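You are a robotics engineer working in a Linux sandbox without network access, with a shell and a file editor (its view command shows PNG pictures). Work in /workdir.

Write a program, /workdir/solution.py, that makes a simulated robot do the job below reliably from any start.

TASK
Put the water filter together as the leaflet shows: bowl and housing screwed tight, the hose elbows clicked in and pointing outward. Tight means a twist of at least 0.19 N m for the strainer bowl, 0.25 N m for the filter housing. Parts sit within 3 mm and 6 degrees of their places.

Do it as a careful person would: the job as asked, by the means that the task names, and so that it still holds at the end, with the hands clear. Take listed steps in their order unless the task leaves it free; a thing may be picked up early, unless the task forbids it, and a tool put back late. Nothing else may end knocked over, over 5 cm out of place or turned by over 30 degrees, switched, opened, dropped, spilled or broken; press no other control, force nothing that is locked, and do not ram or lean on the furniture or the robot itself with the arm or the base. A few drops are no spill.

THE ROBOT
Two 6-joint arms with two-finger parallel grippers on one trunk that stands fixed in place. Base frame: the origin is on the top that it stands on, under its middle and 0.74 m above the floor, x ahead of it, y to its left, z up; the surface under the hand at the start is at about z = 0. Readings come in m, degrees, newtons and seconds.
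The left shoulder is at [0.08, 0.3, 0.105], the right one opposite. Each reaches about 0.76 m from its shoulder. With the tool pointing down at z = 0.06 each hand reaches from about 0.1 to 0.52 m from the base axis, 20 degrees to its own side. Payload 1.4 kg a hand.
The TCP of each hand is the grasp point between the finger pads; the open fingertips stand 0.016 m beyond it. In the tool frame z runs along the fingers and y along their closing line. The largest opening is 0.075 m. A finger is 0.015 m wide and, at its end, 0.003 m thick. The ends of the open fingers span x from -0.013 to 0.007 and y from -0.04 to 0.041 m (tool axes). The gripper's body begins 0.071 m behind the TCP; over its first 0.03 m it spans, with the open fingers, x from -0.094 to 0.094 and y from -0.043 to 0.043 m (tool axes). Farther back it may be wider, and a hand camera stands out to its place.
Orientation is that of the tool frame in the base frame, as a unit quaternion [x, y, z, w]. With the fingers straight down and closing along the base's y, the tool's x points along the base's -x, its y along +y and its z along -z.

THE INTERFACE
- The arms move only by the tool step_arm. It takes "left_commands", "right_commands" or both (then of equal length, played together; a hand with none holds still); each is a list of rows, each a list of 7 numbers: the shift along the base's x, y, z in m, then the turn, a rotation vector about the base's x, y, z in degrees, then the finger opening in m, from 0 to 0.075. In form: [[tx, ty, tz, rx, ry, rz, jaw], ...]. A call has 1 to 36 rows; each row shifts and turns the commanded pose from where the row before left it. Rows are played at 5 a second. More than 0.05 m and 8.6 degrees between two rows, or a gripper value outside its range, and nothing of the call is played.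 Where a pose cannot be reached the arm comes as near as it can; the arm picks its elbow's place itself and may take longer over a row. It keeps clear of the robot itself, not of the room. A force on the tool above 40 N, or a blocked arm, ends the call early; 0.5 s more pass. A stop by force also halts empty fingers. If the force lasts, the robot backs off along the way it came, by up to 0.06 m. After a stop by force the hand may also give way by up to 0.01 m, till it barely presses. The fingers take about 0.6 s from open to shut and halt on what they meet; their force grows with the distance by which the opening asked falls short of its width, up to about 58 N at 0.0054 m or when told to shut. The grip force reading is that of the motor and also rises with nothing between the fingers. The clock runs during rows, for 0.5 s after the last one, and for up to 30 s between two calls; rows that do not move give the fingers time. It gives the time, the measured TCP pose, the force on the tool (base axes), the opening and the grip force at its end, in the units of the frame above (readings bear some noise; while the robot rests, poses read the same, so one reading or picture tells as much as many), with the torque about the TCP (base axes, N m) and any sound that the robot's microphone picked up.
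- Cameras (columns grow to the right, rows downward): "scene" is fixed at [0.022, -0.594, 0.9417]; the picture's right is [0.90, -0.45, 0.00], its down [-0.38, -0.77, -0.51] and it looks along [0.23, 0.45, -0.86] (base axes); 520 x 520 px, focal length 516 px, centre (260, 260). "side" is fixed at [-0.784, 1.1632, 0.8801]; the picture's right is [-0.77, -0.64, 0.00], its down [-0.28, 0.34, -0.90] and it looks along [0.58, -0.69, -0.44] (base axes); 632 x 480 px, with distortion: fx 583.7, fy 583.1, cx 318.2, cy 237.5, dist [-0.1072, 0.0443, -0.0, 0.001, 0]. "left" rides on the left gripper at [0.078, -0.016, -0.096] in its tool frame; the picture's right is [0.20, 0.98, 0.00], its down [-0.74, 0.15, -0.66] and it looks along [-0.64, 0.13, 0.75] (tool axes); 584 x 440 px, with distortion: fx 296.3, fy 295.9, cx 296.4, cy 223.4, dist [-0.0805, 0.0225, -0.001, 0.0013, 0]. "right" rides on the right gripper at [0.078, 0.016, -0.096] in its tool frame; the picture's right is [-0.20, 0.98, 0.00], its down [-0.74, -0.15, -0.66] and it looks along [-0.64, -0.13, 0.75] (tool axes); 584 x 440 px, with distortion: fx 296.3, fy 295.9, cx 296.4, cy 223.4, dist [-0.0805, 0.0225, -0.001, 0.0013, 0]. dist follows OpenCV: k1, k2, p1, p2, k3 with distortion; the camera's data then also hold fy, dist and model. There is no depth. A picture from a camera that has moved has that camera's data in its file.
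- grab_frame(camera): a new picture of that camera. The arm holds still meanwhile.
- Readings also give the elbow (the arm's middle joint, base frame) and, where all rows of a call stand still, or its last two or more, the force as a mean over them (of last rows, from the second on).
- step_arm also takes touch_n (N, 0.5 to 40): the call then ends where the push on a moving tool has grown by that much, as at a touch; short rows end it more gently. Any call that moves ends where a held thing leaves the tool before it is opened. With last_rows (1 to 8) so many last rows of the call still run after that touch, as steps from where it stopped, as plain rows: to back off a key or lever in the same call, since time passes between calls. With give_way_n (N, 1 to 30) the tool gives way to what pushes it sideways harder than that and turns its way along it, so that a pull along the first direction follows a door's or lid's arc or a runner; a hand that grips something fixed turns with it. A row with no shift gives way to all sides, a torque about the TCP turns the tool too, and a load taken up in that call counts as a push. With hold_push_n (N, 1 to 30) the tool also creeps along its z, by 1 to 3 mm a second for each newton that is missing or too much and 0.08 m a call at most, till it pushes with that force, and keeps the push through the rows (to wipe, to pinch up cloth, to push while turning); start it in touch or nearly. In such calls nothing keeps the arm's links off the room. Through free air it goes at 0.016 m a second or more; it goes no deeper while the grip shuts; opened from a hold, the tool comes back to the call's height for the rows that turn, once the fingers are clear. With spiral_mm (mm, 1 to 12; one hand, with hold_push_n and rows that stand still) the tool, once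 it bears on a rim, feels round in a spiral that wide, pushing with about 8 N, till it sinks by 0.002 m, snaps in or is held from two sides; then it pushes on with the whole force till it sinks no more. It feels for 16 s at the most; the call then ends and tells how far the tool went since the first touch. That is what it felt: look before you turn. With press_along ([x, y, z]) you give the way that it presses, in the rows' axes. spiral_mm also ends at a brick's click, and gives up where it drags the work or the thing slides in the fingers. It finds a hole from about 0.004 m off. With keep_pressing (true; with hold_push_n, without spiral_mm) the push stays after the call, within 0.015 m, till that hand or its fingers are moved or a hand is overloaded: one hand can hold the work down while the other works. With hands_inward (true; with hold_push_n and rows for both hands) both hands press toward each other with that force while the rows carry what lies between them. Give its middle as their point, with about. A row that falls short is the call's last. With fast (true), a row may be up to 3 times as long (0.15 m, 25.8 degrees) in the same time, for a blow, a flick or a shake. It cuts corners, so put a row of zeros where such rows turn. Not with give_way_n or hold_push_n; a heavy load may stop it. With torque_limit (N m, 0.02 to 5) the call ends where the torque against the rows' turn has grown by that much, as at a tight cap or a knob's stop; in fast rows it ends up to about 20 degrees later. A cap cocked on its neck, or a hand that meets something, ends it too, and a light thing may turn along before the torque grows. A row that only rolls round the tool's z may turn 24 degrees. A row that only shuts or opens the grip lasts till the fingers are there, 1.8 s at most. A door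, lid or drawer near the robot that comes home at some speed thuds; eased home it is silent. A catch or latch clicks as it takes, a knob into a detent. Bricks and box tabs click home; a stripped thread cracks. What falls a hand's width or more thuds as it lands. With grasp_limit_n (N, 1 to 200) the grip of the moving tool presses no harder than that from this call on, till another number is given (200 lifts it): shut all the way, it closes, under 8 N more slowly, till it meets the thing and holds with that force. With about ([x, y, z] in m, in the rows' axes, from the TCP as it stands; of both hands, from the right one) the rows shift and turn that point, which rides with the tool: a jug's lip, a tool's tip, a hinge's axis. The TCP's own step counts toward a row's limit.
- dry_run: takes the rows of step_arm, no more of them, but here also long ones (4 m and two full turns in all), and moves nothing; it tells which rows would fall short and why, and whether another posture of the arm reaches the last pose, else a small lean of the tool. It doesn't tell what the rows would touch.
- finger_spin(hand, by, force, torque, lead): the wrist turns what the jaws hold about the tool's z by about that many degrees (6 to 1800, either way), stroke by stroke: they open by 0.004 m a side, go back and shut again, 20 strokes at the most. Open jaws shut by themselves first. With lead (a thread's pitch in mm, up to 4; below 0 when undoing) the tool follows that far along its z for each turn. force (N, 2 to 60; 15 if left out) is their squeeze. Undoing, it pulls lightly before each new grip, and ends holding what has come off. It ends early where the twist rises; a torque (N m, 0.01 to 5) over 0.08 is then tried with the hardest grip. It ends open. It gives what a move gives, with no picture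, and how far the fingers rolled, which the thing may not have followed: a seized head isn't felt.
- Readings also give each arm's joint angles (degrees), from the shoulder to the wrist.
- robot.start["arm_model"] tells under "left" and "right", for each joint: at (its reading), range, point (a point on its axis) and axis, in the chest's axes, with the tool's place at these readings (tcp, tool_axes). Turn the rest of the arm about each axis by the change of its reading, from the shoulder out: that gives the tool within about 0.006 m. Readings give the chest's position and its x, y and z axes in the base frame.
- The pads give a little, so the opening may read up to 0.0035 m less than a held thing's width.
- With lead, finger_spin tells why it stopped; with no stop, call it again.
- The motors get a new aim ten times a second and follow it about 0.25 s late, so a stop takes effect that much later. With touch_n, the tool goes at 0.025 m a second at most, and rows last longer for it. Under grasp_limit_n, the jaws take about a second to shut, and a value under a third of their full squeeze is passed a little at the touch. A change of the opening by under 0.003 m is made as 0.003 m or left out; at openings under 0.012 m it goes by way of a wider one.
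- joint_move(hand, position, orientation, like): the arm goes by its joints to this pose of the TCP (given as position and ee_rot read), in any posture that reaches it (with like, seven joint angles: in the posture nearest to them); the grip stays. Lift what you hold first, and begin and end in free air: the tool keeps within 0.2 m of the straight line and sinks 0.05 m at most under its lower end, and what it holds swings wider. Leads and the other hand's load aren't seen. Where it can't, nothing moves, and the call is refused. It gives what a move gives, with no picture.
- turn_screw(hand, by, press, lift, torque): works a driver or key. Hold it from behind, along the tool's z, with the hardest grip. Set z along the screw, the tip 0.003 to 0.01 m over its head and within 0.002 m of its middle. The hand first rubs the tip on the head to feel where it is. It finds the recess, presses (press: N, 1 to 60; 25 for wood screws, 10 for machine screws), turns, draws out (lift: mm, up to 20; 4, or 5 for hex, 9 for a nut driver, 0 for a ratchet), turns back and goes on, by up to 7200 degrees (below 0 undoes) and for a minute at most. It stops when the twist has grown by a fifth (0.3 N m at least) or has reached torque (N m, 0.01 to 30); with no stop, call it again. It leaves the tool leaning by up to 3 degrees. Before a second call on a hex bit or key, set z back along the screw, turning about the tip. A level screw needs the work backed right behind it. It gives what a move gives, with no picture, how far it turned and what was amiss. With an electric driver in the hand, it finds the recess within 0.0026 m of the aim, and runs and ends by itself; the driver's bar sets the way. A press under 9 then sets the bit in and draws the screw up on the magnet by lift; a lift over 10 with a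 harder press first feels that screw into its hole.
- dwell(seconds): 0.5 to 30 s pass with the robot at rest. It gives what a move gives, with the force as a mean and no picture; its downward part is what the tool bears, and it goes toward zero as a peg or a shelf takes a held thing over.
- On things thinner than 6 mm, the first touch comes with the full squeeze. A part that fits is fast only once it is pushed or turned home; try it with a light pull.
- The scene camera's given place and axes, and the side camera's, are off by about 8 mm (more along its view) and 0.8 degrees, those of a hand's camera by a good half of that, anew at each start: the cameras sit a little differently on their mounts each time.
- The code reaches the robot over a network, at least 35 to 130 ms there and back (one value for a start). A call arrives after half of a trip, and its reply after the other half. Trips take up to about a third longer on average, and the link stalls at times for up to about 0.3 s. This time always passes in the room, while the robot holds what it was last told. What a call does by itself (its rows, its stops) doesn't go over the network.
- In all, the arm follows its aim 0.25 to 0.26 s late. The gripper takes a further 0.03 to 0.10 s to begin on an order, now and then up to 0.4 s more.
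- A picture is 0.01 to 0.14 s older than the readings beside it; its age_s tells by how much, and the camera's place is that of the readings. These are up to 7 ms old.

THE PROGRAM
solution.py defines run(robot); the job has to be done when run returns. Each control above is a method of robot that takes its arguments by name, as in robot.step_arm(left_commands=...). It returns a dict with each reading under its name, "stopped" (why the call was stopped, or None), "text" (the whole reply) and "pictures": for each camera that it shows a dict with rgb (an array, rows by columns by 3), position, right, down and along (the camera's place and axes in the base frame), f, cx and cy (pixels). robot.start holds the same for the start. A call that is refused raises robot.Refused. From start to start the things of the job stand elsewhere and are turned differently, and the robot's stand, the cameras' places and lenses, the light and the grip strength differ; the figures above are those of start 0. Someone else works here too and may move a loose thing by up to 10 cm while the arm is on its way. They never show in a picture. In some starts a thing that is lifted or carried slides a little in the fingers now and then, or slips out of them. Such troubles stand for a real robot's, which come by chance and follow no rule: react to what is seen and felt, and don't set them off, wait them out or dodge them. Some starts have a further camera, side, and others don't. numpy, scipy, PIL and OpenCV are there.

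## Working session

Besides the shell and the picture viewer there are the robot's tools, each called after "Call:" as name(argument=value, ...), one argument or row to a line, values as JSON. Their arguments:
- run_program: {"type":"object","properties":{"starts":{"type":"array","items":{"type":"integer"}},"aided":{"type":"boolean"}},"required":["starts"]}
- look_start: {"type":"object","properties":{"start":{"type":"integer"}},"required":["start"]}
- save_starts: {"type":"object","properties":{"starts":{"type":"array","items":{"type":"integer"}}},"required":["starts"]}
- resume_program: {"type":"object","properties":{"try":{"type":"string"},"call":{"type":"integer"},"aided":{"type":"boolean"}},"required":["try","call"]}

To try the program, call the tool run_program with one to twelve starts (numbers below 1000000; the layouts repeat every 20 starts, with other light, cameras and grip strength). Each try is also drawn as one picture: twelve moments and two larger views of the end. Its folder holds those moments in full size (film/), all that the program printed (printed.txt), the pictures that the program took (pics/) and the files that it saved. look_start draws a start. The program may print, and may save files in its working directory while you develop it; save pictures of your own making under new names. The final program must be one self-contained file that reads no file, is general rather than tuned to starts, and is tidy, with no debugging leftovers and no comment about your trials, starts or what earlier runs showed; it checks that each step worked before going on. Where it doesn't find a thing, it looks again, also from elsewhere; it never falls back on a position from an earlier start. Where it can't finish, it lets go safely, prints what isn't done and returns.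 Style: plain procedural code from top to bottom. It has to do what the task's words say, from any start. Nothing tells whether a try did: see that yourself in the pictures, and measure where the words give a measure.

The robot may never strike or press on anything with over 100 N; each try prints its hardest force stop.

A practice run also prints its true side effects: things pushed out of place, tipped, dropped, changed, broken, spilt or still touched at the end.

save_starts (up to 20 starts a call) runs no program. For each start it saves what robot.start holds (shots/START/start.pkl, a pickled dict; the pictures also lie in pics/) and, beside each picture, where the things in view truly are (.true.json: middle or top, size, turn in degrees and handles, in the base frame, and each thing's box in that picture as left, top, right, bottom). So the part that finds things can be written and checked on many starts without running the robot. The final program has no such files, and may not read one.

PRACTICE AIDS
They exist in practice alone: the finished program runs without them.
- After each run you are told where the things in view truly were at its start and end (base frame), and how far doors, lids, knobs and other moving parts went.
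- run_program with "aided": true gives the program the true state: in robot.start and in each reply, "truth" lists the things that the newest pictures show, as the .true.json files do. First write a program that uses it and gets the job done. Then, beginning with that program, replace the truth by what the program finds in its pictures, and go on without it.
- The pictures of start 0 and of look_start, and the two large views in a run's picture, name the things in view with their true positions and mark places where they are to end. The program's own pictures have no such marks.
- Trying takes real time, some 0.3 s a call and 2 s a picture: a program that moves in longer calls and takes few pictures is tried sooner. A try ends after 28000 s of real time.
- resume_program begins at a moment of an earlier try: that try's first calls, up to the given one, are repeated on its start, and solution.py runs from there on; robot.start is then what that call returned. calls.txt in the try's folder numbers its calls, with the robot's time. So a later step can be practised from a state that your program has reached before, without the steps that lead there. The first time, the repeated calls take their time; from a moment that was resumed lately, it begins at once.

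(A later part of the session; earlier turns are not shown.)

```bash
cd /workdir; python3 -c "
import json,glob,pickle
import numpy as np
for s in range(20):
    d={}
    for c in ['scene','left','right','side']:
        try: t=json.load(open(f'shots/{s}/pics/000_{c}.true.json'))
        except: continue
        for th in t['things']:
            d[(th['name'],tuple(th['centre']))]=th
    st=pickle.load(open(f'shots/{s}/start.pkl','rb'))
    P=st['pictures']
    print('---',s, list(P), P['scene']['position'], round(P['scene']['f']), P['left']['rgb'].shape, P['left']['f'],st['left_position'], st['right_position'], st['chest position'])
    if s>10:
      for k in sorted(d):
        th=d[k]; print('  ',th['name'],th['centre'],th['yaw'],th['tilt'], end=';')
      print()
"
```

```text
--- 0 ['scene', 'right', 'left', 'side'] [ 0.022  -0.594   0.9417] 516 (440, 584, 3) 296.3 [0.3967, 0.2974, 0.1135] [0.3977, -0.2969, 0.1203] [-0.0, -0.0001, 0.105]
--- 1 ['scene', 'right', 'left', 'side'] [-0.4195 -0.6498  0.9431] 714 (440, 584, 3) 296.3 [0.395, 0.2973, 0.1142] [0.3971, -0.2967, 0.1189] [0.0, -0.0001, 0.105]
--- 2 ['scene', 'right', 'left', 'side'] [-0.5092  0.5751  1.0905] 694 (440, 584, 3) 296.3 [0.3965, 0.2972, 0.1137] [0.3981, -0.2968, 0.1201] [0.0001, -0.0, 0.1052]
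--- 3 ['scene', 'right', 'left', 'side'] [-0.3246  0.6745  1.1741] 683 (440, 584, 3) 296.3 [0.3977, 0.2974, 0.1107] [0.3973, -0.2972, 0.1195] [0.0001, 0.0, 0.105]
--- 4 ['scene', 'right', 'left', 'side'] [-0.2119  0.5593  0.8046] 655 (440, 584, 3) 296.3 [0.3997, 0.2974, 0.1187] [0.3972, -0.2972, 0.1209] [-0.0001, 0.0, 0.1049]
--- 5 ['scene', 'right', 'left', 'side'] [-0.2261 -0.7969  1.1455] 672 (440, 584, 3) 296.3 [0.3973, 0.2971, 0.1134] [0.3975, -0.2968, 0.12] [0.0001, -0.0001, 0.1052]
--- 6 ['scene', 'right', 'left', 'side'] [-0.0932 -0.499   0.9273] 542 (440, 584, 3) 296.3 [0.3968, 0.2974, 0.1139] [0.3974, -0.2972, 0.1208] [0.0001, 0.0001, 0.1049]
--- 7 ['scene', 'right', 'left', 'side'] [-0.1414  0.5012  0.7919] 678 (440, 584, 3) 296.3 [0.3974, 0.2967, 0.1132] [0.3976, -0.2973, 0.1205] [-0.0, -0.0002, 0.1051]
--- 8 ['scene', 'right', 'left', 'side'] [-0.1008  0.7511  1.2242] 714 (440, 584, 3) 296.3 [0.3978, 0.2969, 0.1221] [0.3976, -0.2969, 0.1244] [0.0, 0.0, 0.1049]
--- 9 ['scene', 'right', 'left', 'side'] [ 0.7022 -0.2078  0.8557] 619 (440, 584, 3) 296.3 [0.3969, 0.2967, 0.113] [0.3977, -0.2964, 0.1197] [-0.0001, 0.0001, 0.105]
--- 10 ['scene', 'right', 'left', 'side'] [-0.1979  0.6574  0.653 ] 452 (440, 584, 3) 296.3 [0.3992, 0.2969, 0.1175] [0.398, -0.2975, 0.1194] [-0.0, 0.0001, 0.1051]
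--- 11 ['scene', 'right', 'left', 'side'] [-0.1299  0.5063  0.7172] 574 (440, 584, 3) 296.3 [0.3968, 0.297, 0.1125] [0.3985, -0.2976, 0.1188] [0.0001, 0.0001, 0.105]
   elbow block [0.375, 0.19, 0.013] -90.0 0;   filter cartridge [0.453, -0.53, 0.04] 110.0 0;   filter housing [0.427, -0.319, 0.029] -115.0 90;   filter leaflet [0.618, -0.201, 0.133] -89.0 0;   gauze strainer [0.443, -0.128, 0.02] -165.0 0;   hose elbow [0.164, 0.122, 0.008] -97.0 90;   hose elbow [0.449, 0.027, 0.008] -105.0 90;   seal rest [0.318, -0.346, 0.009] -71.0 0;   seal ring [0.318, -0.346, 0.02] 109.0 0;   strainer bowl [0.143, -0.073, 0.024] 121.0 90;
--- 12 ['scene', 'right', 'left', 'side'] [0.6606 0.8068 0.6619] 583 (440, 584, 3) 296.3 [0.2713, 0.4636, 0.1149] [0.3957, -0.2976, 0.1227] [-0.0001, -0.0002, 0.105]
   elbow block [0.425, 0.29, 0.013] -90.0 0;   filter cartridge [0.254, -0.158, 0.04] 178.0 0;   filter housing [0.538, -0.359, 0.029] -60.0 90;   filter leaflet [0.648, -0.035, 0.133] -84.0 0;   gauze strainer [0.447, 0.013, 0.02] 1.0 0;   hose elbow [0.185, 0.187, 0.008] 148.0 90;   hose elbow [0.525, 0.391, 0.008] -107.0 90;   seal rest [0.378, -0.269, 0.009] -72.0 0;   seal ring [0.378, -0.269, 0.02] 108.0 0;   strainer bowl [0.309, 0.415, 0.024] 168.0 90;
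--- 13 ['scene', 'right', 'left', 'side'] [0.541  1.1929 1.4508] 714 (440, 584, 3) 296.3 [0.3976, 0.297, 0.1143] [0.3973, -0.2974, 0.1216] [-0.0003, -0.0001, 0.1051]
   elbow block [0.425, 0.29, 0.013] -90.0 0;   filter cartridge [0.207, -0.348, 0.04] -95.0 0;   filter housing [0.533, -0.074, 0.029] -173.0 90;   filter leaflet [0.661, -0.046, 0.133] -87.0 0;   gauze strainer [0.519, 0.177, 0.02] -148.0 0;   hose elbow [0.391, 0.427, 0.008] -161.0 90;   hose elbow [0.586, 0.229, 0.008] 38.0 90;   seal rest [0.322, -0.281, 0.009] -124.0 0;   seal ring [0.322, -0.281, 0.02] 56.0 0;   strainer bowl [0.216, 0.264, 0.024] 161.0 90;
--- 14 ['scene', 'right', 'left', 'side'] [-0.7693 -1.4581  1.3017] 714 (440, 584, 3) 296.3 [0.3984, 0.2961, 0.1138] [0.3975, -0.2969, 0.1211] [0.0001, 0.0, 0.105]
   elbow block [0.425, 0.39, 0.013] -90.0 0;   filter cartridge [0.396, -0.368, 0.04] 84.0 0;   filter housing [0.479, -0.071, 0.029] -110.0 90;   filter leaflet [0.679, 0.12, 0.133] -91.0 0;   gauze strainer [0.43, 0.101, 0.02] -92.0 0;   hose elbow [0.415, 0.271, 0.014] -131.0 90;   hose elbow [0.511, 0.216, 0.008] -74.0 90;   seal rest [0.31, -0.186, 0.009] -97.0 0;   seal ring [0.31, -0.186, 0.02] 83.0 0;   strainer bowl [0.204, 0.102, 0.024] -64.0 90;
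--- 15 ['scene', 'right', 'left', 'side'] [ 0.0092 -0.4093  0.8539] 527 (440, 584, 3) 296.3 [0.3965, 0.2973, 0.1132] [0.3977, -0.2971, 0.1196] [-0.0001, 0.0001, 0.1049]
   elbow block [0.425, 0.39, 0.013] -90.0 0;   filter cartridge [0.218, -0.206, 0.04] 5.0 0;   filter housing [0.481, 0.024, 0.029] 66.0 90;   filter leaflet [0.671, 0.123, 0.133] -91.0 0;   gauze strainer [0.465, 0.238, 0.02] 22.0 0;   hose elbow [0.238, 0.328, 0.008] -65.0 90;   hose elbow [0.424, 0.135, 0.008] 39.0 90;   seal rest [0.322, -0.211, 0.009] -102.0 0;   seal ring [0.322, -0.211, 0.02] 78.0 0;   strainer bowl [0.306, 0.46, 0.024] -9.0 90;
--- 16 ['scene', 'right', 'left', 'side'] [0.7319 1.1161 0.8158] 698 (440, 584, 3) 296.3 [0.2465, 0.4889, 0.1141] [0.3997, -0.2966, 0.1261] [0.0001, -0.0001, 0.105]
   elbow block [0.425, 0.34, 0.013] -90.0 0;   filter cartridge [0.428, -0.302, 0.04] 19.0 0;   filter housing [0.517, -0.329, 0.029] -93.0 90;   filter leaflet [0.591, -0.012, 0.133] -90.0 0;   gauze strainer [0.574, 0.352, 0.02] 0.0 0;   hose elbow [0.268, 0.141, 0.013] 121.0 90;   hose elbow [0.286, 0.449, 0.008] 108.0 90;   seal rest [0.302, -0.267, 0.009] -68.0 0;   seal ring [0.302, -0.267, 0.02] 112.0 0;   strainer bowl [0.296, 0.264, 0.024] 172.0 90;
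--- 17 ['scene', 'right', 'left', 'side'] [-0.5168 -0.8917  0.9456] 613 (440, 584, 3) 296.3 [0.397, 0.297, 0.1116] [0.238, -0.4958, 0.1186] [-0.0, 0.0, 0.105]
   elbow block [0.425, 0.19, 0.013] -90.0 0;   filter cartridge [0.23, -0.157, 0.04] 15.0 0;   filter housing [0.384, -0.511, 0.029] 82.0 90;   filter leaflet [0.579, 0.025, 0.133] -92.0 0;   gauze strainer [0.352, 0.362, 0.02] -178.0 0;   hose elbow [0.194, 0.175, 0.008] -129.0 90;   hose elbow [0.23, 0.06, 0.008] 125.0 90;   seal rest [0.244, -0.38, 0.009] -57.0 0;   seal ring [0.244, -0.38, 0.02] 123.0 0;   strainer bowl [0.218, -0.061, 0.024] 34.0 90;
--- 18 ['scene', 'right', 'left', 'side'] [ 0.0894 -0.4881  0.9362] 516 (440, 584, 3) 296.3 [0.3979, 0.2979, 0.1137] [0.3977, -0.2972, 0.1203] [0.0001, 0.0, 0.105]
   elbow block [0.425, 0.34, 0.013] -90.0 0;   filter cartridge [0.471, -0.024, 0.04] 42.0 0;   filter housing [0.318, -0.366, 0.029] -48.0 90;   filter leaflet [0.646, 0.151, 0.133] -86.0 0;   gauze strainer [0.444, 0.466, 0.02] -62.0 0;   hose elbow [0.353, 0.316, 0.008] 67.0 90;   hose elbow [0.435, 0.072, 0.012] 54.0 101;   seal rest [0.215, -0.123, 0.009] -117.0 0;   seal ring [0.215, -0.123, 0.02] 63.0 0;   strainer bowl [0.214, 0.256, 0.024] -38.0 90;
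--- 19 ['scene', 'right', 'left', 'side'] [0.7414 0.2684 0.8587] 489 (440, 584, 3) 296.3 [0.3959, 0.2985, 0.1068] [0.3981, -0.2973, 0.1246] [-0.0001, 0.0, 0.1049]
   elbow block [0.425, 0.19, 0.013] -90.0 0;   filter cartridge [0.429, -0.045, 0.04] -87.0 0;   filter housing [0.22, -0.431, 0.029] -80.0 90;   filter leaflet [0.584, -0.23, 0.133] -93.0 0;   gauze strainer [0.514, 0.246, 0.02] 43.0 0;   hose elbow [0.26, 0.227, 0.008] -31.0 90;   hose elbow [0.278, 0.033, 0.013] -101.0 105;   seal rest [0.389, -0.386, 0.009] -88.0 0;   seal ring [0.389, -0.386, 0.02] 92.0 0;   strainer bowl [0.151, 0.206, 0.024] -38.0 90;
```

```bash
mkdir -p /workdir/dev; cd /workdir; cat > solution.py <<'EOF'
import numpy as np
from scipy.spatial.transform import Rotation as Rot

def pose(r,h):
    return np.array(r[h+'_position']), Rot.from_quat(r[h+'_ee_rot'])

def go(robot,st,h,p,R,jaw=0.075):
    p0,R0=st['cmd'][h]
    dp=np.array(p)-p0; dr=(R*R0.inv()).as_rotvec(degrees=True)
    n=int(max(1,np.ceil(np.linalg.norm(dp)/0.03),np.ceil(np.linalg.norm(dr)/7)))
    rows=[[*(dp/n),*(dr/n),jaw]]*n+[[0]*6+[jaw]]*2
    r=robot.step_arm(**{h+'_commands':[list(map(float,x)) for x in rows]})
    st['cmd'][h]=(np.array(p),R)
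    print('GO',h,p,R.as_quat().round(3)); print(r['text']); print(list(r.keys()), list(r['pictures']))
    return r

def run(robot):
    s=robot.start
    print([m for m in dir(robot) if not m.startswith('_')])
    st={'cmd':{h:pose(s,h) for h in('left','right')}}
    D=Rot.from_quat([0,1,0,0])
    h='left'
    go(robot,st,h,[0.36,0.29,0.22],D)
    r=robot.grab_frame(camera=h); print(r.keys(), r['text'])
    go(robot,st,h,[0.40,0.10,0.24],Rot.from_euler('zy',[0,-25],degrees=True)*D)
    robot.grab_frame(camera=h)
    go(robot,st,h,[0.43,0.12,0.20],Rot.from_euler('zy',[0,-20],degrees=True)*D)
    robot.grab_frame(camera=h)
    go(robot,st,h,[0.43,0.0,0.20],Rot.from_euler('zy',[0,-20],degrees=True)*D)
    robot.grab_frame(camera=h)
    go(robot,st,h,[0.43,0.0,0.12],Rot.from_euler('zy',[0,-20],degrees=True)*D)
    robot.grab_frame(camera=h)
    go(robot,st,h,[0.43,0.12,0.12],Rot.from_euler('zy',[0,-20],degrees=True)*D)
    robot.grab_frame(camera=h)
    go(robot,st,h,[0.32,0.08,0.12],D)
    robot.grab_frame(camera=h)
    go(robot,st,h,[0.30,0.0,0.10],D)
    robot.grab_frame(camera=h)
EOF
```

```text
(no output)
```

Call:
run_program(
  starts=[0],
  aided=true,
)

```text
start 0: the program ran to its end; ended at 14 s after 16 calls; force stops 0; side effects: none; picture: runs/002_start0/film.png
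truly, at the start (base frame, m): gauze strainer middle [0.287, 0.211, 0.02], turned -105.0 degrees; seal ring middle [0.271, -0.29, 0.02], turned 65.0 degrees; filter cartridge middle [0.287, -0.459, 0.04], turned 159.0 degrees; strainer bowl middle [0.162, 0.207, 0.024], turned 65.0 degrees; filter housing middle [0.502, -0.279, 0.029], turned -43.0 degrees; hose elbow middle [0.26, 0.431, 0.008], turned 85.0 degrees; hose elbow middle [0.219, 0.08, 0.014], turned 53.0 degrees; elbow block middle [0.375, 0.29, 0.013], turned -90.0 degrees; seal rest middle [0.271, -0.29, 0.009], turned -115.0 degrees; filter leaflet middle [0.591, 0.039, 0.133], turned -82.0 degrees
truly, at the end (base frame, m): gauze strainer middle [0.287, 0.211, 0.02], turned -105.0 degrees; seal ring middle [0.271, -0.29, 0.02], turned 65.0 degrees; filter cartridge middle [0.287, -0.459, 0.04], turned 159.0 degrees; strainer bowl middle [0.162, 0.207, 0.024], turned 65.0 degrees; filter housing middle [0.502, -0.279, 0.029], turned -43.0 degrees; hose elbow middle [0.26, 0.431, 0.008], turned 85.0 degrees; hose elbow middle [0.219, 0.08, 0.014], turned 53.0 degrees; seal rest middle [0.271, -0.29, 0.009], turned -115.0 degrees; filter leaflet middle [0.591, 0.039, 0.133], turned -82.0 degrees; elbow block middle [0.375, 0.29, 0.013], turned -90.0 degrees

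left_mean force: [1.06, -0.12, 0.72]
left_ft_torque: [-0.03, 0.02, 0.03]
left_finger_gap: 0.075
left_grasp_force: 0.0
left_joint angles: [33.3, 27.7, 0.0, 85.1, 67.2, 89.9, 33.1]
left_elbow: [0.1788, 0.222, 0.339]
right_position: [0.3978, -0.2967, 0.1203]
right_ee_rot: [-0.003, 1.0, 0.002, -0.015]
right_force: [-0.2, 0.7, 0.2]
right_mean force: [0.09, -0.28, 0.04]
right_ft_torque: [0.0, -0.01, 0.03]
right_finger_gap: 0.075
right_grasp_force: 0.0
right_joint angles: [0.4, 26.4, 0.0, 73.4, 81.9, 89.8, 0.2]
right_elbow: [0.197, -0.299, 0.342]
left joints allow a turn about the tool's z of: [160.0, -80.0]
chest position: [-0.0, -0.0001, 0.105]
chest axes: [[1.0, 0.0, 0.0], [0.0, 1.0, 0.0], [0.0, 0.0, 1.0]]
['stopped', 'text', 'time', 'left_position', 'left_ee_rot', 'left_force', 'left_mean force', 'left_ft_torque', 'left_finger_gap', 'left_grasp_force', 'left_joint angles', 'left_elbow', 'right_position', 'right_ee_rot', 'right_force', 'right_mean force', 'right_ft_torque', 'right_finger_gap', 'right_grasp_force', 'right_joint angles', 'right_elbow', "left joints allow a turn about the tool's z of", 'chest position', 'chest axes', 'truth', 'pictures'] []
GO left [0.3, 0.0, 0.1] [0. 1. 0. 0.]
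time: 13.6
left_position: [0.3402, 0.0113, 0.0456]
left_ee_rot: [-0.013, 0.999, 0.002, 0.031]
left_force: [4.2, 4.0, 3.0]
left_mean force: [2.76, 3.68, 2.43]
left_ft_torque: [-0.1, 0.03, 0.17]
left_finger_gap: 0.0749
left_grasp_force: 0.1
left_joint angles: [42.6, 35.3, 0.0, 75.8, 66.4, 92.6, 44.0]
left_elbow: [0.1872, 0.1828, 0.32]
right_position: [0.3978, -0.2967, 0.1203]
right_ee_rot: [-0.002, 1.0, 0.002, -0.015]
right_force: [0.4, 0.2, 0.1]
right_mean force: [0.13, -0.01, -0.03]
right_ft_torque: [0.02, -0.02, -0.03]
right_finger_gap: 0.075
right_grasp_force: 0.1
right_joint angles: [0.4, 26.4, 0.0, 73.4, 81.9, 89.8, 0.2]
right_elbow: [0.197, -0.299, 0.342]
left joints allow a turn about the tool's z of: [170.0, -70.0]
chest position: [-0.0, -0.0001, 0.105]
chest axes: [[1.0, 0.0, 0.0], [0.0, 1.0, 0.0], [0.0, 0.0, 1.0]]
['stopped', 'text', 'time', 'left_position', 'left_ee_rot', 'left_force', 'left_mean force', 'left_ft_torque', 'left_finger_gap', 'left_grasp_force', 'left_joint angles', 'left_elbow', 'right_position', 'right_ee_rot', 'right_force', 'right_mean force', 'right_ft_torque', 'right_finger_gap', 'right_grasp_force', 'right_joint angles', 'right_elbow', "left joints allow a turn about the tool's z of", 'chest position', 'chest axes', 'truth', 'pictures'] []
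```

```bash
cd /workdir/runs/002_start0; ls -R . | head -60; cat calls.txt; head -3 printed.txt; grep -E "^GO|left_position|left_ee_rot|left_joint|left_force" printed.txt
```

```text
.:
calls.txt
film
film.png
pics
printed.txt
solution.py

./film:
00_0s.png
01_0s.png
02_7s.png
03_7s.png
04_7s.png
05_7s.png
06_12s.png
07_12s.png
08_12s.png
09_12s.png
10_14s.png
11_14s.png

./pics:
000_left.json
000_left.png
000_right.json
000_right.png
000_scene.json
000_scene.png
000_side.json
000_side.png
002_left.json
002_left.png
004_left.json
004_left.png
006_left.json
006_left.png
009_left.json
009_left.png
011_left.json
011_left.png
013_left.json
013_left.png
016_left.json
016_left.png
018_left.json
018_left.png
1 1.0 s step_arm
2 1.0 s grab_frame
3 3.4 s step_arm
4 3.5 s grab_frame
5 4.8 s step_arm
6 4.9 s grab_frame
7 6.7 s step_arm
8 6.7 s grab_frame
9 8.3 s step_arm
10 8.3 s grab_frame
11 10.1 s step_arm
12 10.2 s grab_frame
13 11.9 s step_arm
14 12.0 s grab_frame
15 13.6 s step_arm
16 13.6 s grab_frame
['Refused', 'start']
GO left [0.36, 0.29, 0.22] [0. 1. 0. 0.]
time: 1.0
GO left [0.36, 0.29, 0.22] [0. 1. 0. 0.]
left_position: [0.3813, 0.2937, 0.1555]
left_ee_rot: [0.001, 1.0, 0.0, -0.01]
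left_force: [-0.7, 1.2, -0.8]
left_joint angles: [1.0, 22.7, 0.0, 70.5, 87.9, 90.0, 0.9]
['stopped', 'text', 'time', 'left_position', 'left_ee_rot', 'left_force', 'left_ft_torque', 'left_finger_gap', 'left_grasp_force', 'left_joint angles', 'left_elbow', 'left hand out of reach, approached as far as the arm can', 'right_position', 'right_ee_rot', 'right_force', 'right_ft_torque', 'right_finger_gap', 'right_grasp_force', 'right_joint angles', 'right_elbow', "left joints allow a turn about the tool's z of", 'chest position', 'chest axes', 'truth', 'pictures'] []
GO left [0.4, 0.1, 0.24] [0.    0.976 0.    0.216]
left_position: [0.4195, 0.1069, 0.1786]
left_ee_rot: [0.001, 0.978, -0.003, 0.21]
left_force: [0.5, -0.2, -1.2]
left_joint angles: [30.1, 20.5, 0.0, 68.3, 69.8, 101.6, 27.8]
['stopped', 'text', 'time', 'left_position', 'left_ee_rot', 'left_force', 'left_mean force', 'left_ft_torque', 'left_finger_gap', 'left_grasp_force', 'left_joint angles', 'left_elbow', 'right_position', 'right_ee_rot', 'right_force', 'right_mean force', 'right_ft_torque', 'right_finger_gap', 'right_grasp_force', 'right_joint angles', 'right_elbow', "left joints allow a turn about the tool's z of", 'chest position', 'chest axes', 'truth', 'pictures'] []
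GO left [0.43, 0.12, 0.2] [0.    0.985 0.    0.174]
left_position: [0.45, 0.1251, 0.1391]
left_ee_rot: [0.001, 0.985, 0.002, 0.171]
left_force: [0.6, 0.1, 0.4]
left_joint angles: [25.1, 27.7, 0.0, 66.4, 67.9, 98.4, 23.7]
['stopped', 'text', 'time', 'left_position', 'left_ee_rot', 'left_force', 'left_mean force', 'left_ft_torque', 'left_finger_gap', 'left_grasp_force', 'left_joint angles', 'left_elbow', 'right_position', 'right_ee_rot', 'right_force', 'right_mean force', 'right_ft_torque', 'right_finger_gap', 'right_grasp_force', 'right_joint angles', 'right_elbow', "left joints allow a turn about the tool's z of", 'chest position', 'chest axes', 'truth', 'pictures'] []
GO left [0.43, 0.0, 0.2] [0.    0.985 0.    0.174]
left_position: [0.4553, -0.0022, 0.1367]
left_ee_rot: [0.002, 0.983, -0.015, 0.185]
left_force: [-0.9, 0.7, -1.8]
left_joint angles: [38.3, 53.4, 0.0, 23.1, 85.5, 101.6, 36.3]
['stopped', 'text', 'time', 'left_position', 'left_ee_rot', 'left_force', 'left_mean force', 'left_ft_torque', 'left_finger_gap', 'left_grasp_force', 'left_joint angles', 'left_elbow', 'right_position', 'right_ee_rot', 'right_force', 'right_mean force', 'right_ft_torque', 'right_finger_gap', 'right_grasp_force', 'right_joint angles', 'right_elbow', "left joints allow a turn about the tool's z of", 'chest position', 'chest axes', 'truth', 'pictures'] []
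GO left [0.43, 0.0, 0.12] [0.    0.985 0.    0.174]
left_position: [0.452, 0.0045, 0.0581]
left_ee_rot: [0.001, 0.985, -0.004, 0.171]
left_force: [2.3, -0.8, 0.4]
left_joint angles: [37.9, 44.8, 0.0, 57.2, 62.0, 101.6, 36.2]
['stopped', 'text', 'time', 'left_position', 'left_ee_rot', 'left_force', 'left_mean force', 'left_ft_torque', 'left_finger_gap', 'left_grasp_force', 'left_joint angles', 'left_elbow', 'right_position', 'right_ee_rot', 'right_force', 'right_mean force', 'right_ft_torque', 'right_finger_gap', 'right_grasp_force', 'right_joint angles', 'right_elbow', "left joints allow a turn about the tool's z of", 'chest position', 'chest axes', 'truth', 'pictures'] []
GO left [0.43, 0.12, 0.12] [0.    0.985 0.    0.174]
left_position: [0.4519, 0.125, 0.055]
left_ee_rot: [-0.002, 0.986, 0.003, 0.167]
left_force: [0.6, -0.4, -0.1]
left_joint angles: [24.9, 28.6, 0.0, 84.2, 49.8, 98.3, 23.9]
['stopped', 'text', 'time', 'left_position', 'left_ee_rot', 'left_force', 'left_mean force', 'left_ft_torque', 'left_finger_gap', 'left_grasp_force', 'left_joint angles', 'left_elbow', 'right_position', 'right_ee_rot', 'right_force', 'right_mean force', 'right_ft_torque', 'right_finger_gap', 'right_grasp_force', 'right_joint angles', 'right_elbow', "left joints allow a turn about the tool's z of", 'chest position', 'chest axes', 'truth', 'pictures'] []
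GO left [0.32, 0.08, 0.12] [0. 1. 0. 0.]
left_position: [0.3432, 0.0851, 0.059]
left_ee_rot: [0.001, 1.0, -0.001, -0.001]
left_force: [0.3, -0.8, 1.1]
left_joint angles: [33.3, 27.7, 0.0, 85.1, 67.2, 89.9, 33.1]
['stopped', 'text', 'time', 'left_position', 'left_ee_rot', 'left_force', 'left_mean force', 'left_ft_torque', 'left_finger_gap', 'left_grasp_force', 'left_joint angles', 'left_elbow', 'right_position', 'right_ee_rot', 'right_force', 'right_mean force', 'right_ft_torque', 'right_finger_gap', 'right_grasp_force', 'right_joint angles', 'right_elbow', "left joints allow a turn about the tool's z of", 'chest position', 'chest axes', 'truth', 'pictures'] []
GO left [0.3, 0.0, 0.1] [0. 1. 0. 0.]
left_position: [0.3402, 0.0113, 0.0456]
left_ee_rot: [-0.013, 0.999, 0.002, 0.031]
left_force: [4.2, 4.0, 3.0]
left_joint angles: [42.6, 35.3, 0.0, 75.8, 66.4, 92.6, 44.0]
['stopped', 'text', 'time', 'left_position', 'left_ee_rot', 'left_force', 'left_mean force', 'left_ft_torque', 'left_finger_gap', 'left_grasp_force', 'left_joint angles', 'left_elbow', 'right_position', 'right_ee_rot', 'right_force', 'right_mean force', 'right_ft_torque', 'right_finger_gap', 'right_grasp_force', 'right_joint angles', 'right_elbow', "left joints allow a turn about the tool's z of", 'chest position', 'chest axes', 'truth', 'pictures'] []
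```

View /workdir/runs/002_start0/film.png

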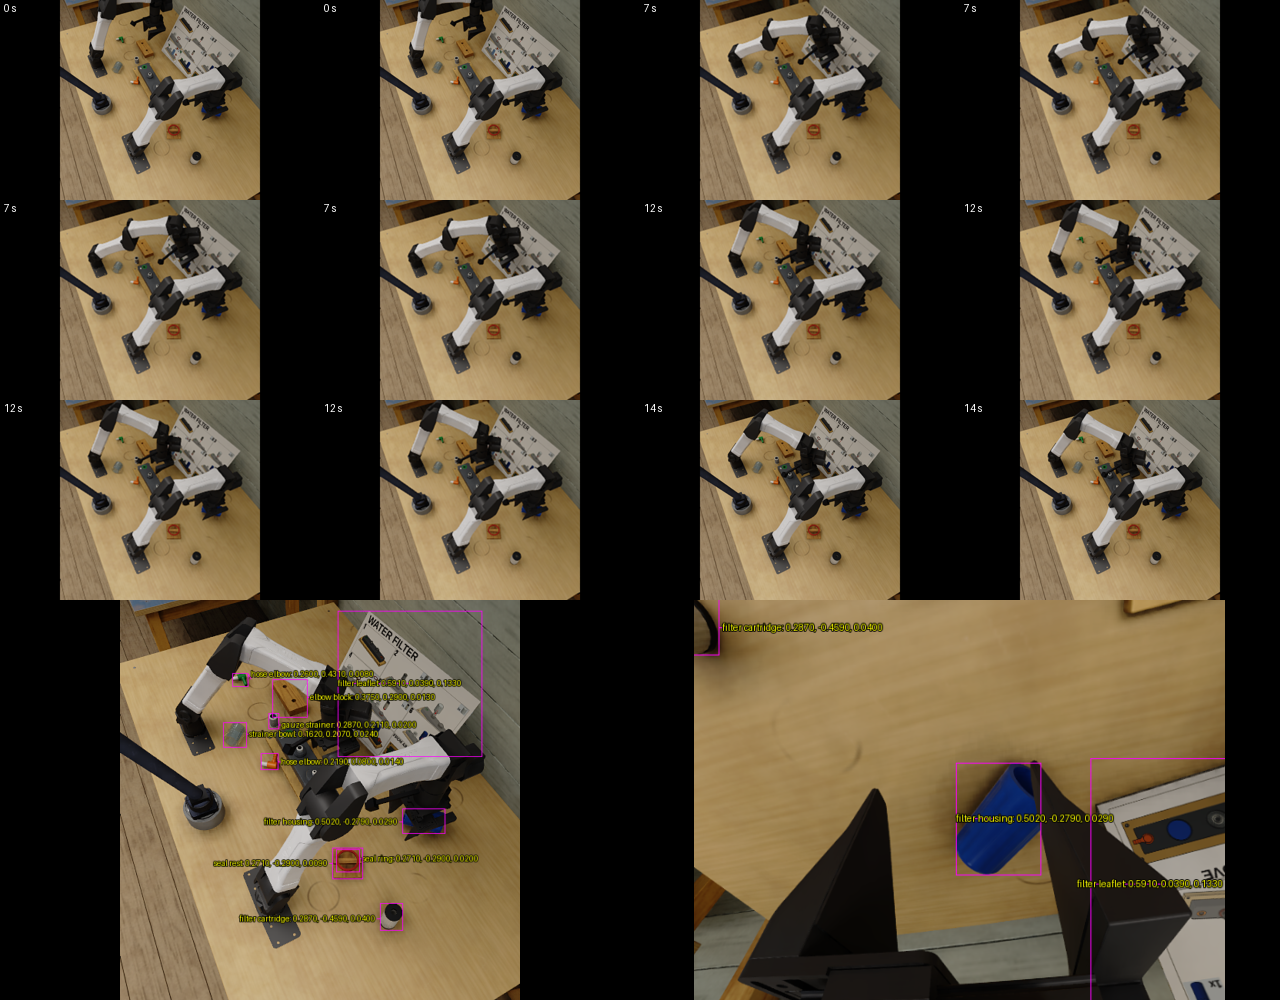

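```bash
cd /workdir; cat > dev/mont.py <<'EOF'
import sys
from PIL import Image, ImageDraw
def mont(files,out,cols=3,scale=1.0,rot=False):
    ims=[]
    for f in files:
        i=Image.open(f).convert('RGB')
        if rot: i=i.rotate(180)
        if scale!=1: i=i.resize((int(i.width*scale),int(i.height*scale)),Image.LANCZOS)
        ImageDraw.Draw(i).text((3,3),'/'.join(f.split('/')[-3:]).replace('/pics',''),fill=(255,255,0))
        ims.append(i)
    w=max(i.width for i in ims);h=max(i.height for i in ims)
    cols=min(cols,len(ims))
    W=Image.new('RGB',(w*cols,h*((len(ims)+cols-1)//cols)))
    for j,i in enumerate(ims): W.paste(i,((j%cols)*w,(j//cols)*h))
    W.save(out)
if __name__=='__main__':
    a=sys.argv
    mont(a[5:],a[1],int(a[2]),float(a[3]),a[4]=='1')
EOF
python3 dev/mont.py /tmp/a.png 2 1.5 1 runs/002_start0/pics/00{4,6,9}_left.png runs/002_start0/pics/011_left.png; head -40 runs/002_start0/printed.txt | cut -c1-300
```

```text
['Refused', 'start']
GO left [0.36, 0.29, 0.22] [0. 1. 0. 0.]
time: 1.0
left_position: [0.3813, 0.2937, 0.1555]
left_ee_rot: [0.001, 1.0, 0.0, -0.01]
left_force: [-0.7, 1.2, -0.8]
left_ft_torque: [0.0, -0.02, 0.01]
left_finger_gap: 0.075
left_grasp_force: 0.0
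left_joint angles: [1.0, 22.7, 0.0, 70.5, 87.9, 90.0, 0.9]
left_elbow: [0.1821, 0.2979, 0.349]
left hand out of reach, approached as far as the arm can: row 2 (row 2: joint 4 at its end (1 is at the shoulder); short by 0.009 m and 0.0 degrees)
right_position: [0.3978, -0.2967, 0.1203]
right_ee_rot: [-0.002, 1.0, 0.002, -0.015]
right_force: [-0.4, -0.6, -0.9]
right_ft_torque: [-0.01, 0.03, -0.01]
right_finger_gap: 0.075
right_grasp_force: 0.0
right_joint angles: [0.4, 26.4, 0.0, 73.4, 81.9, 89.8, 0.2]
right_elbow: [0.197, -0.299, 0.342]
left joints allow a turn about the tool's z of: [120.0, -120.0]
chest position: [-0.0, -0.0001, 0.105]
chest axes: [[1.0, 0.0, 0.0], [0.0, 1.0, 0.0], [0.0, 0.0, 1.0]]
['stopped', 'text', 'time', 'left_position', 'left_ee_rot', 'left_force', 'left_ft_torque', 'left_finger_gap', 'left_grasp_force', 'left_joint angles', 'left_elbow', 'left hand out of reach, approached as far as the arm can', 'right_position', 'right_ee_rot', 'right_force', 'right_ft_torque', 'right
dict_keys(['stopped', 'text', 'taken', 'truth', 'pictures']) taken
GO left [0.4, 0.1, 0.24] [0.    0.976 0.    0.216]
time: 3.4
left_position: [0.4195, 0.1069, 0.1786]
left_ee_rot: [0.001, 0.978, -0.003, 0.21]
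left_force: [0.5, -0.2, -1.2]
left_mean force: [-1.73, 0.61, -1.1]
left_ft_torque: [0.0, 0.02, -0.04]
left_finger_gap: 0.075
left_grasp_force: 0.2
left_joint angles: [30.1, 20.5, 0.0, 68.3, 69.8, 101.6, 27.8]
left_elbow: [0.1571, 0.2439, 0.3519]
right_position: [0.3978, -0.2967, 0.1203]
right_ee_rot: [-0.003, 1.0, 0.002, -0.015]
right_force: [-0.3, -1.7, 0.1]
right_mean force: [-0.36, 0.37, -0.2]
```

View /tmp/a.png

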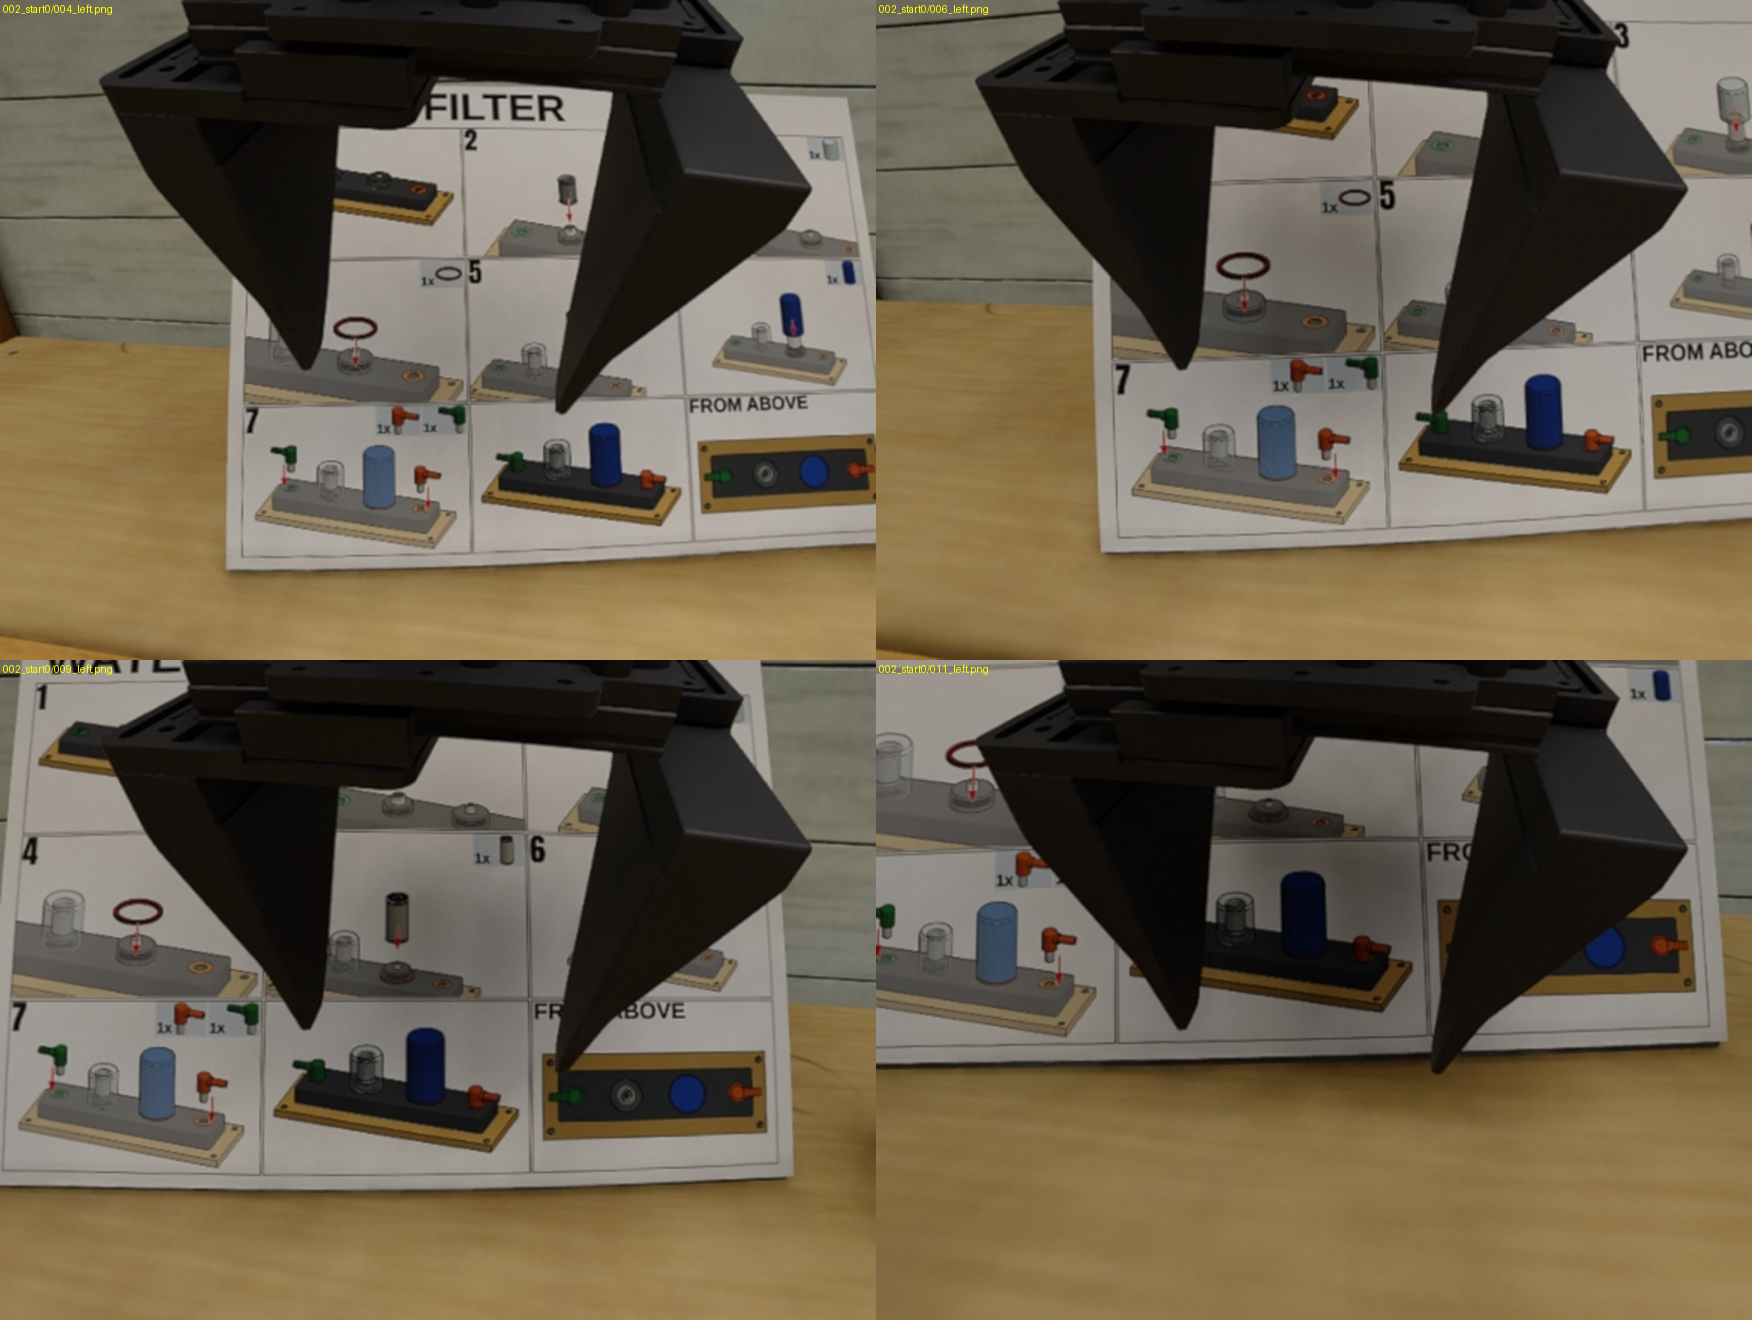

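```bash
cd /workdir; python3 dev/mont.py /tmp/a.png 2 1.5 1 runs/002_start0/pics/01{6,8}_left.png; cat runs/002_start0/pics/016_left.json
```

```text
{"position": [0.2655, 0.0695, 0.1552], "right": [-0.2003, 0.9798, -0.0009], "down": [0.7394, 0.1517, 0.656], "along": [0.6429, 0.1307, -0.7547], "f": 296.3, "cx": 296.4, "cy": 223.4, "fy": 295.9, "dist": [-0.0805, 0.0225, -0.001, 0.0013, 0], "model": "radial", "age_s": 0.125}
```

View /tmp/a.png

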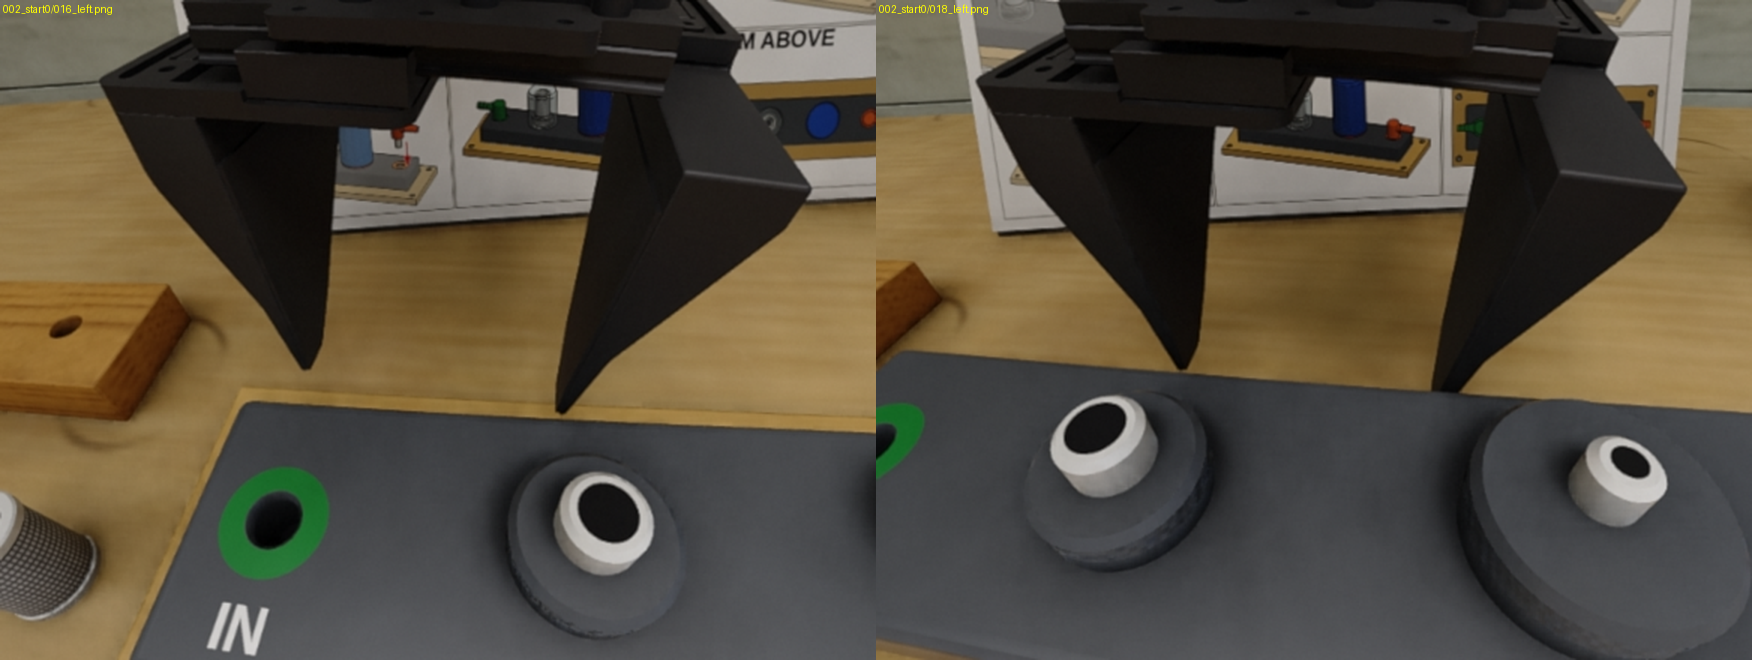

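Call:
look_start(
  start=9,
)

```text
time: 0.0
left_position: [0.3969, 0.2967, 0.113]
left_ee_rot: [0.0, 1.0, -0.002, -0.011]
left_force: [0.6, 0.3, 1.2]
left_ft_torque: [-0.02, -0.01, -0.01]
left_finger_gap: 0.075
left_grasp_force: 0.0
left_joint angles: [0.4, 25.7, 0.0, 76.0, 79.7, 89.8, 0.4]
left_elbow: [0.195, 0.2991, 0.343]
right_position: [0.3977, -0.2964, 0.1197]
right_ee_rot: [0.005, 1.0, 0.003, -0.016]
right_force: [-0.7, 0.0, -0.3]
right_ft_torque: [-0.01, 0.02, 0.01]
right_finger_gap: 0.075
right_grasp_force: 0.3
right_joint angles: [0.4, 26.4, 0.0, 73.4, 81.9, 89.7, 0.9]
right_elbow: [0.1978, -0.2989, 0.3411]
chest position: [-0.0001, 0.0001, 0.105]
chest axes: [[1.0, 0.0, 0.0], [0.0, 1.0, 0.0], [0.0, 0.0, 1.0]]
pictures: runs/003_start9/pics/000_scene.png, runs/003_start9/pics/000_right.png, runs/003_start9/pics/000_left.png, runs/003_start9/pics/000_side.png
```

```bash
cd /workdir; python3 dev/mont.py /tmp/a.png 1 2 0 runs/003_start9/pics/000_scene.png; ls runs/003_start9/pics
```

```text
000_left.json
000_left.png
000_right.json
000_right.png
000_scene.json
000_scene.png
000_side.json
000_side.png
```

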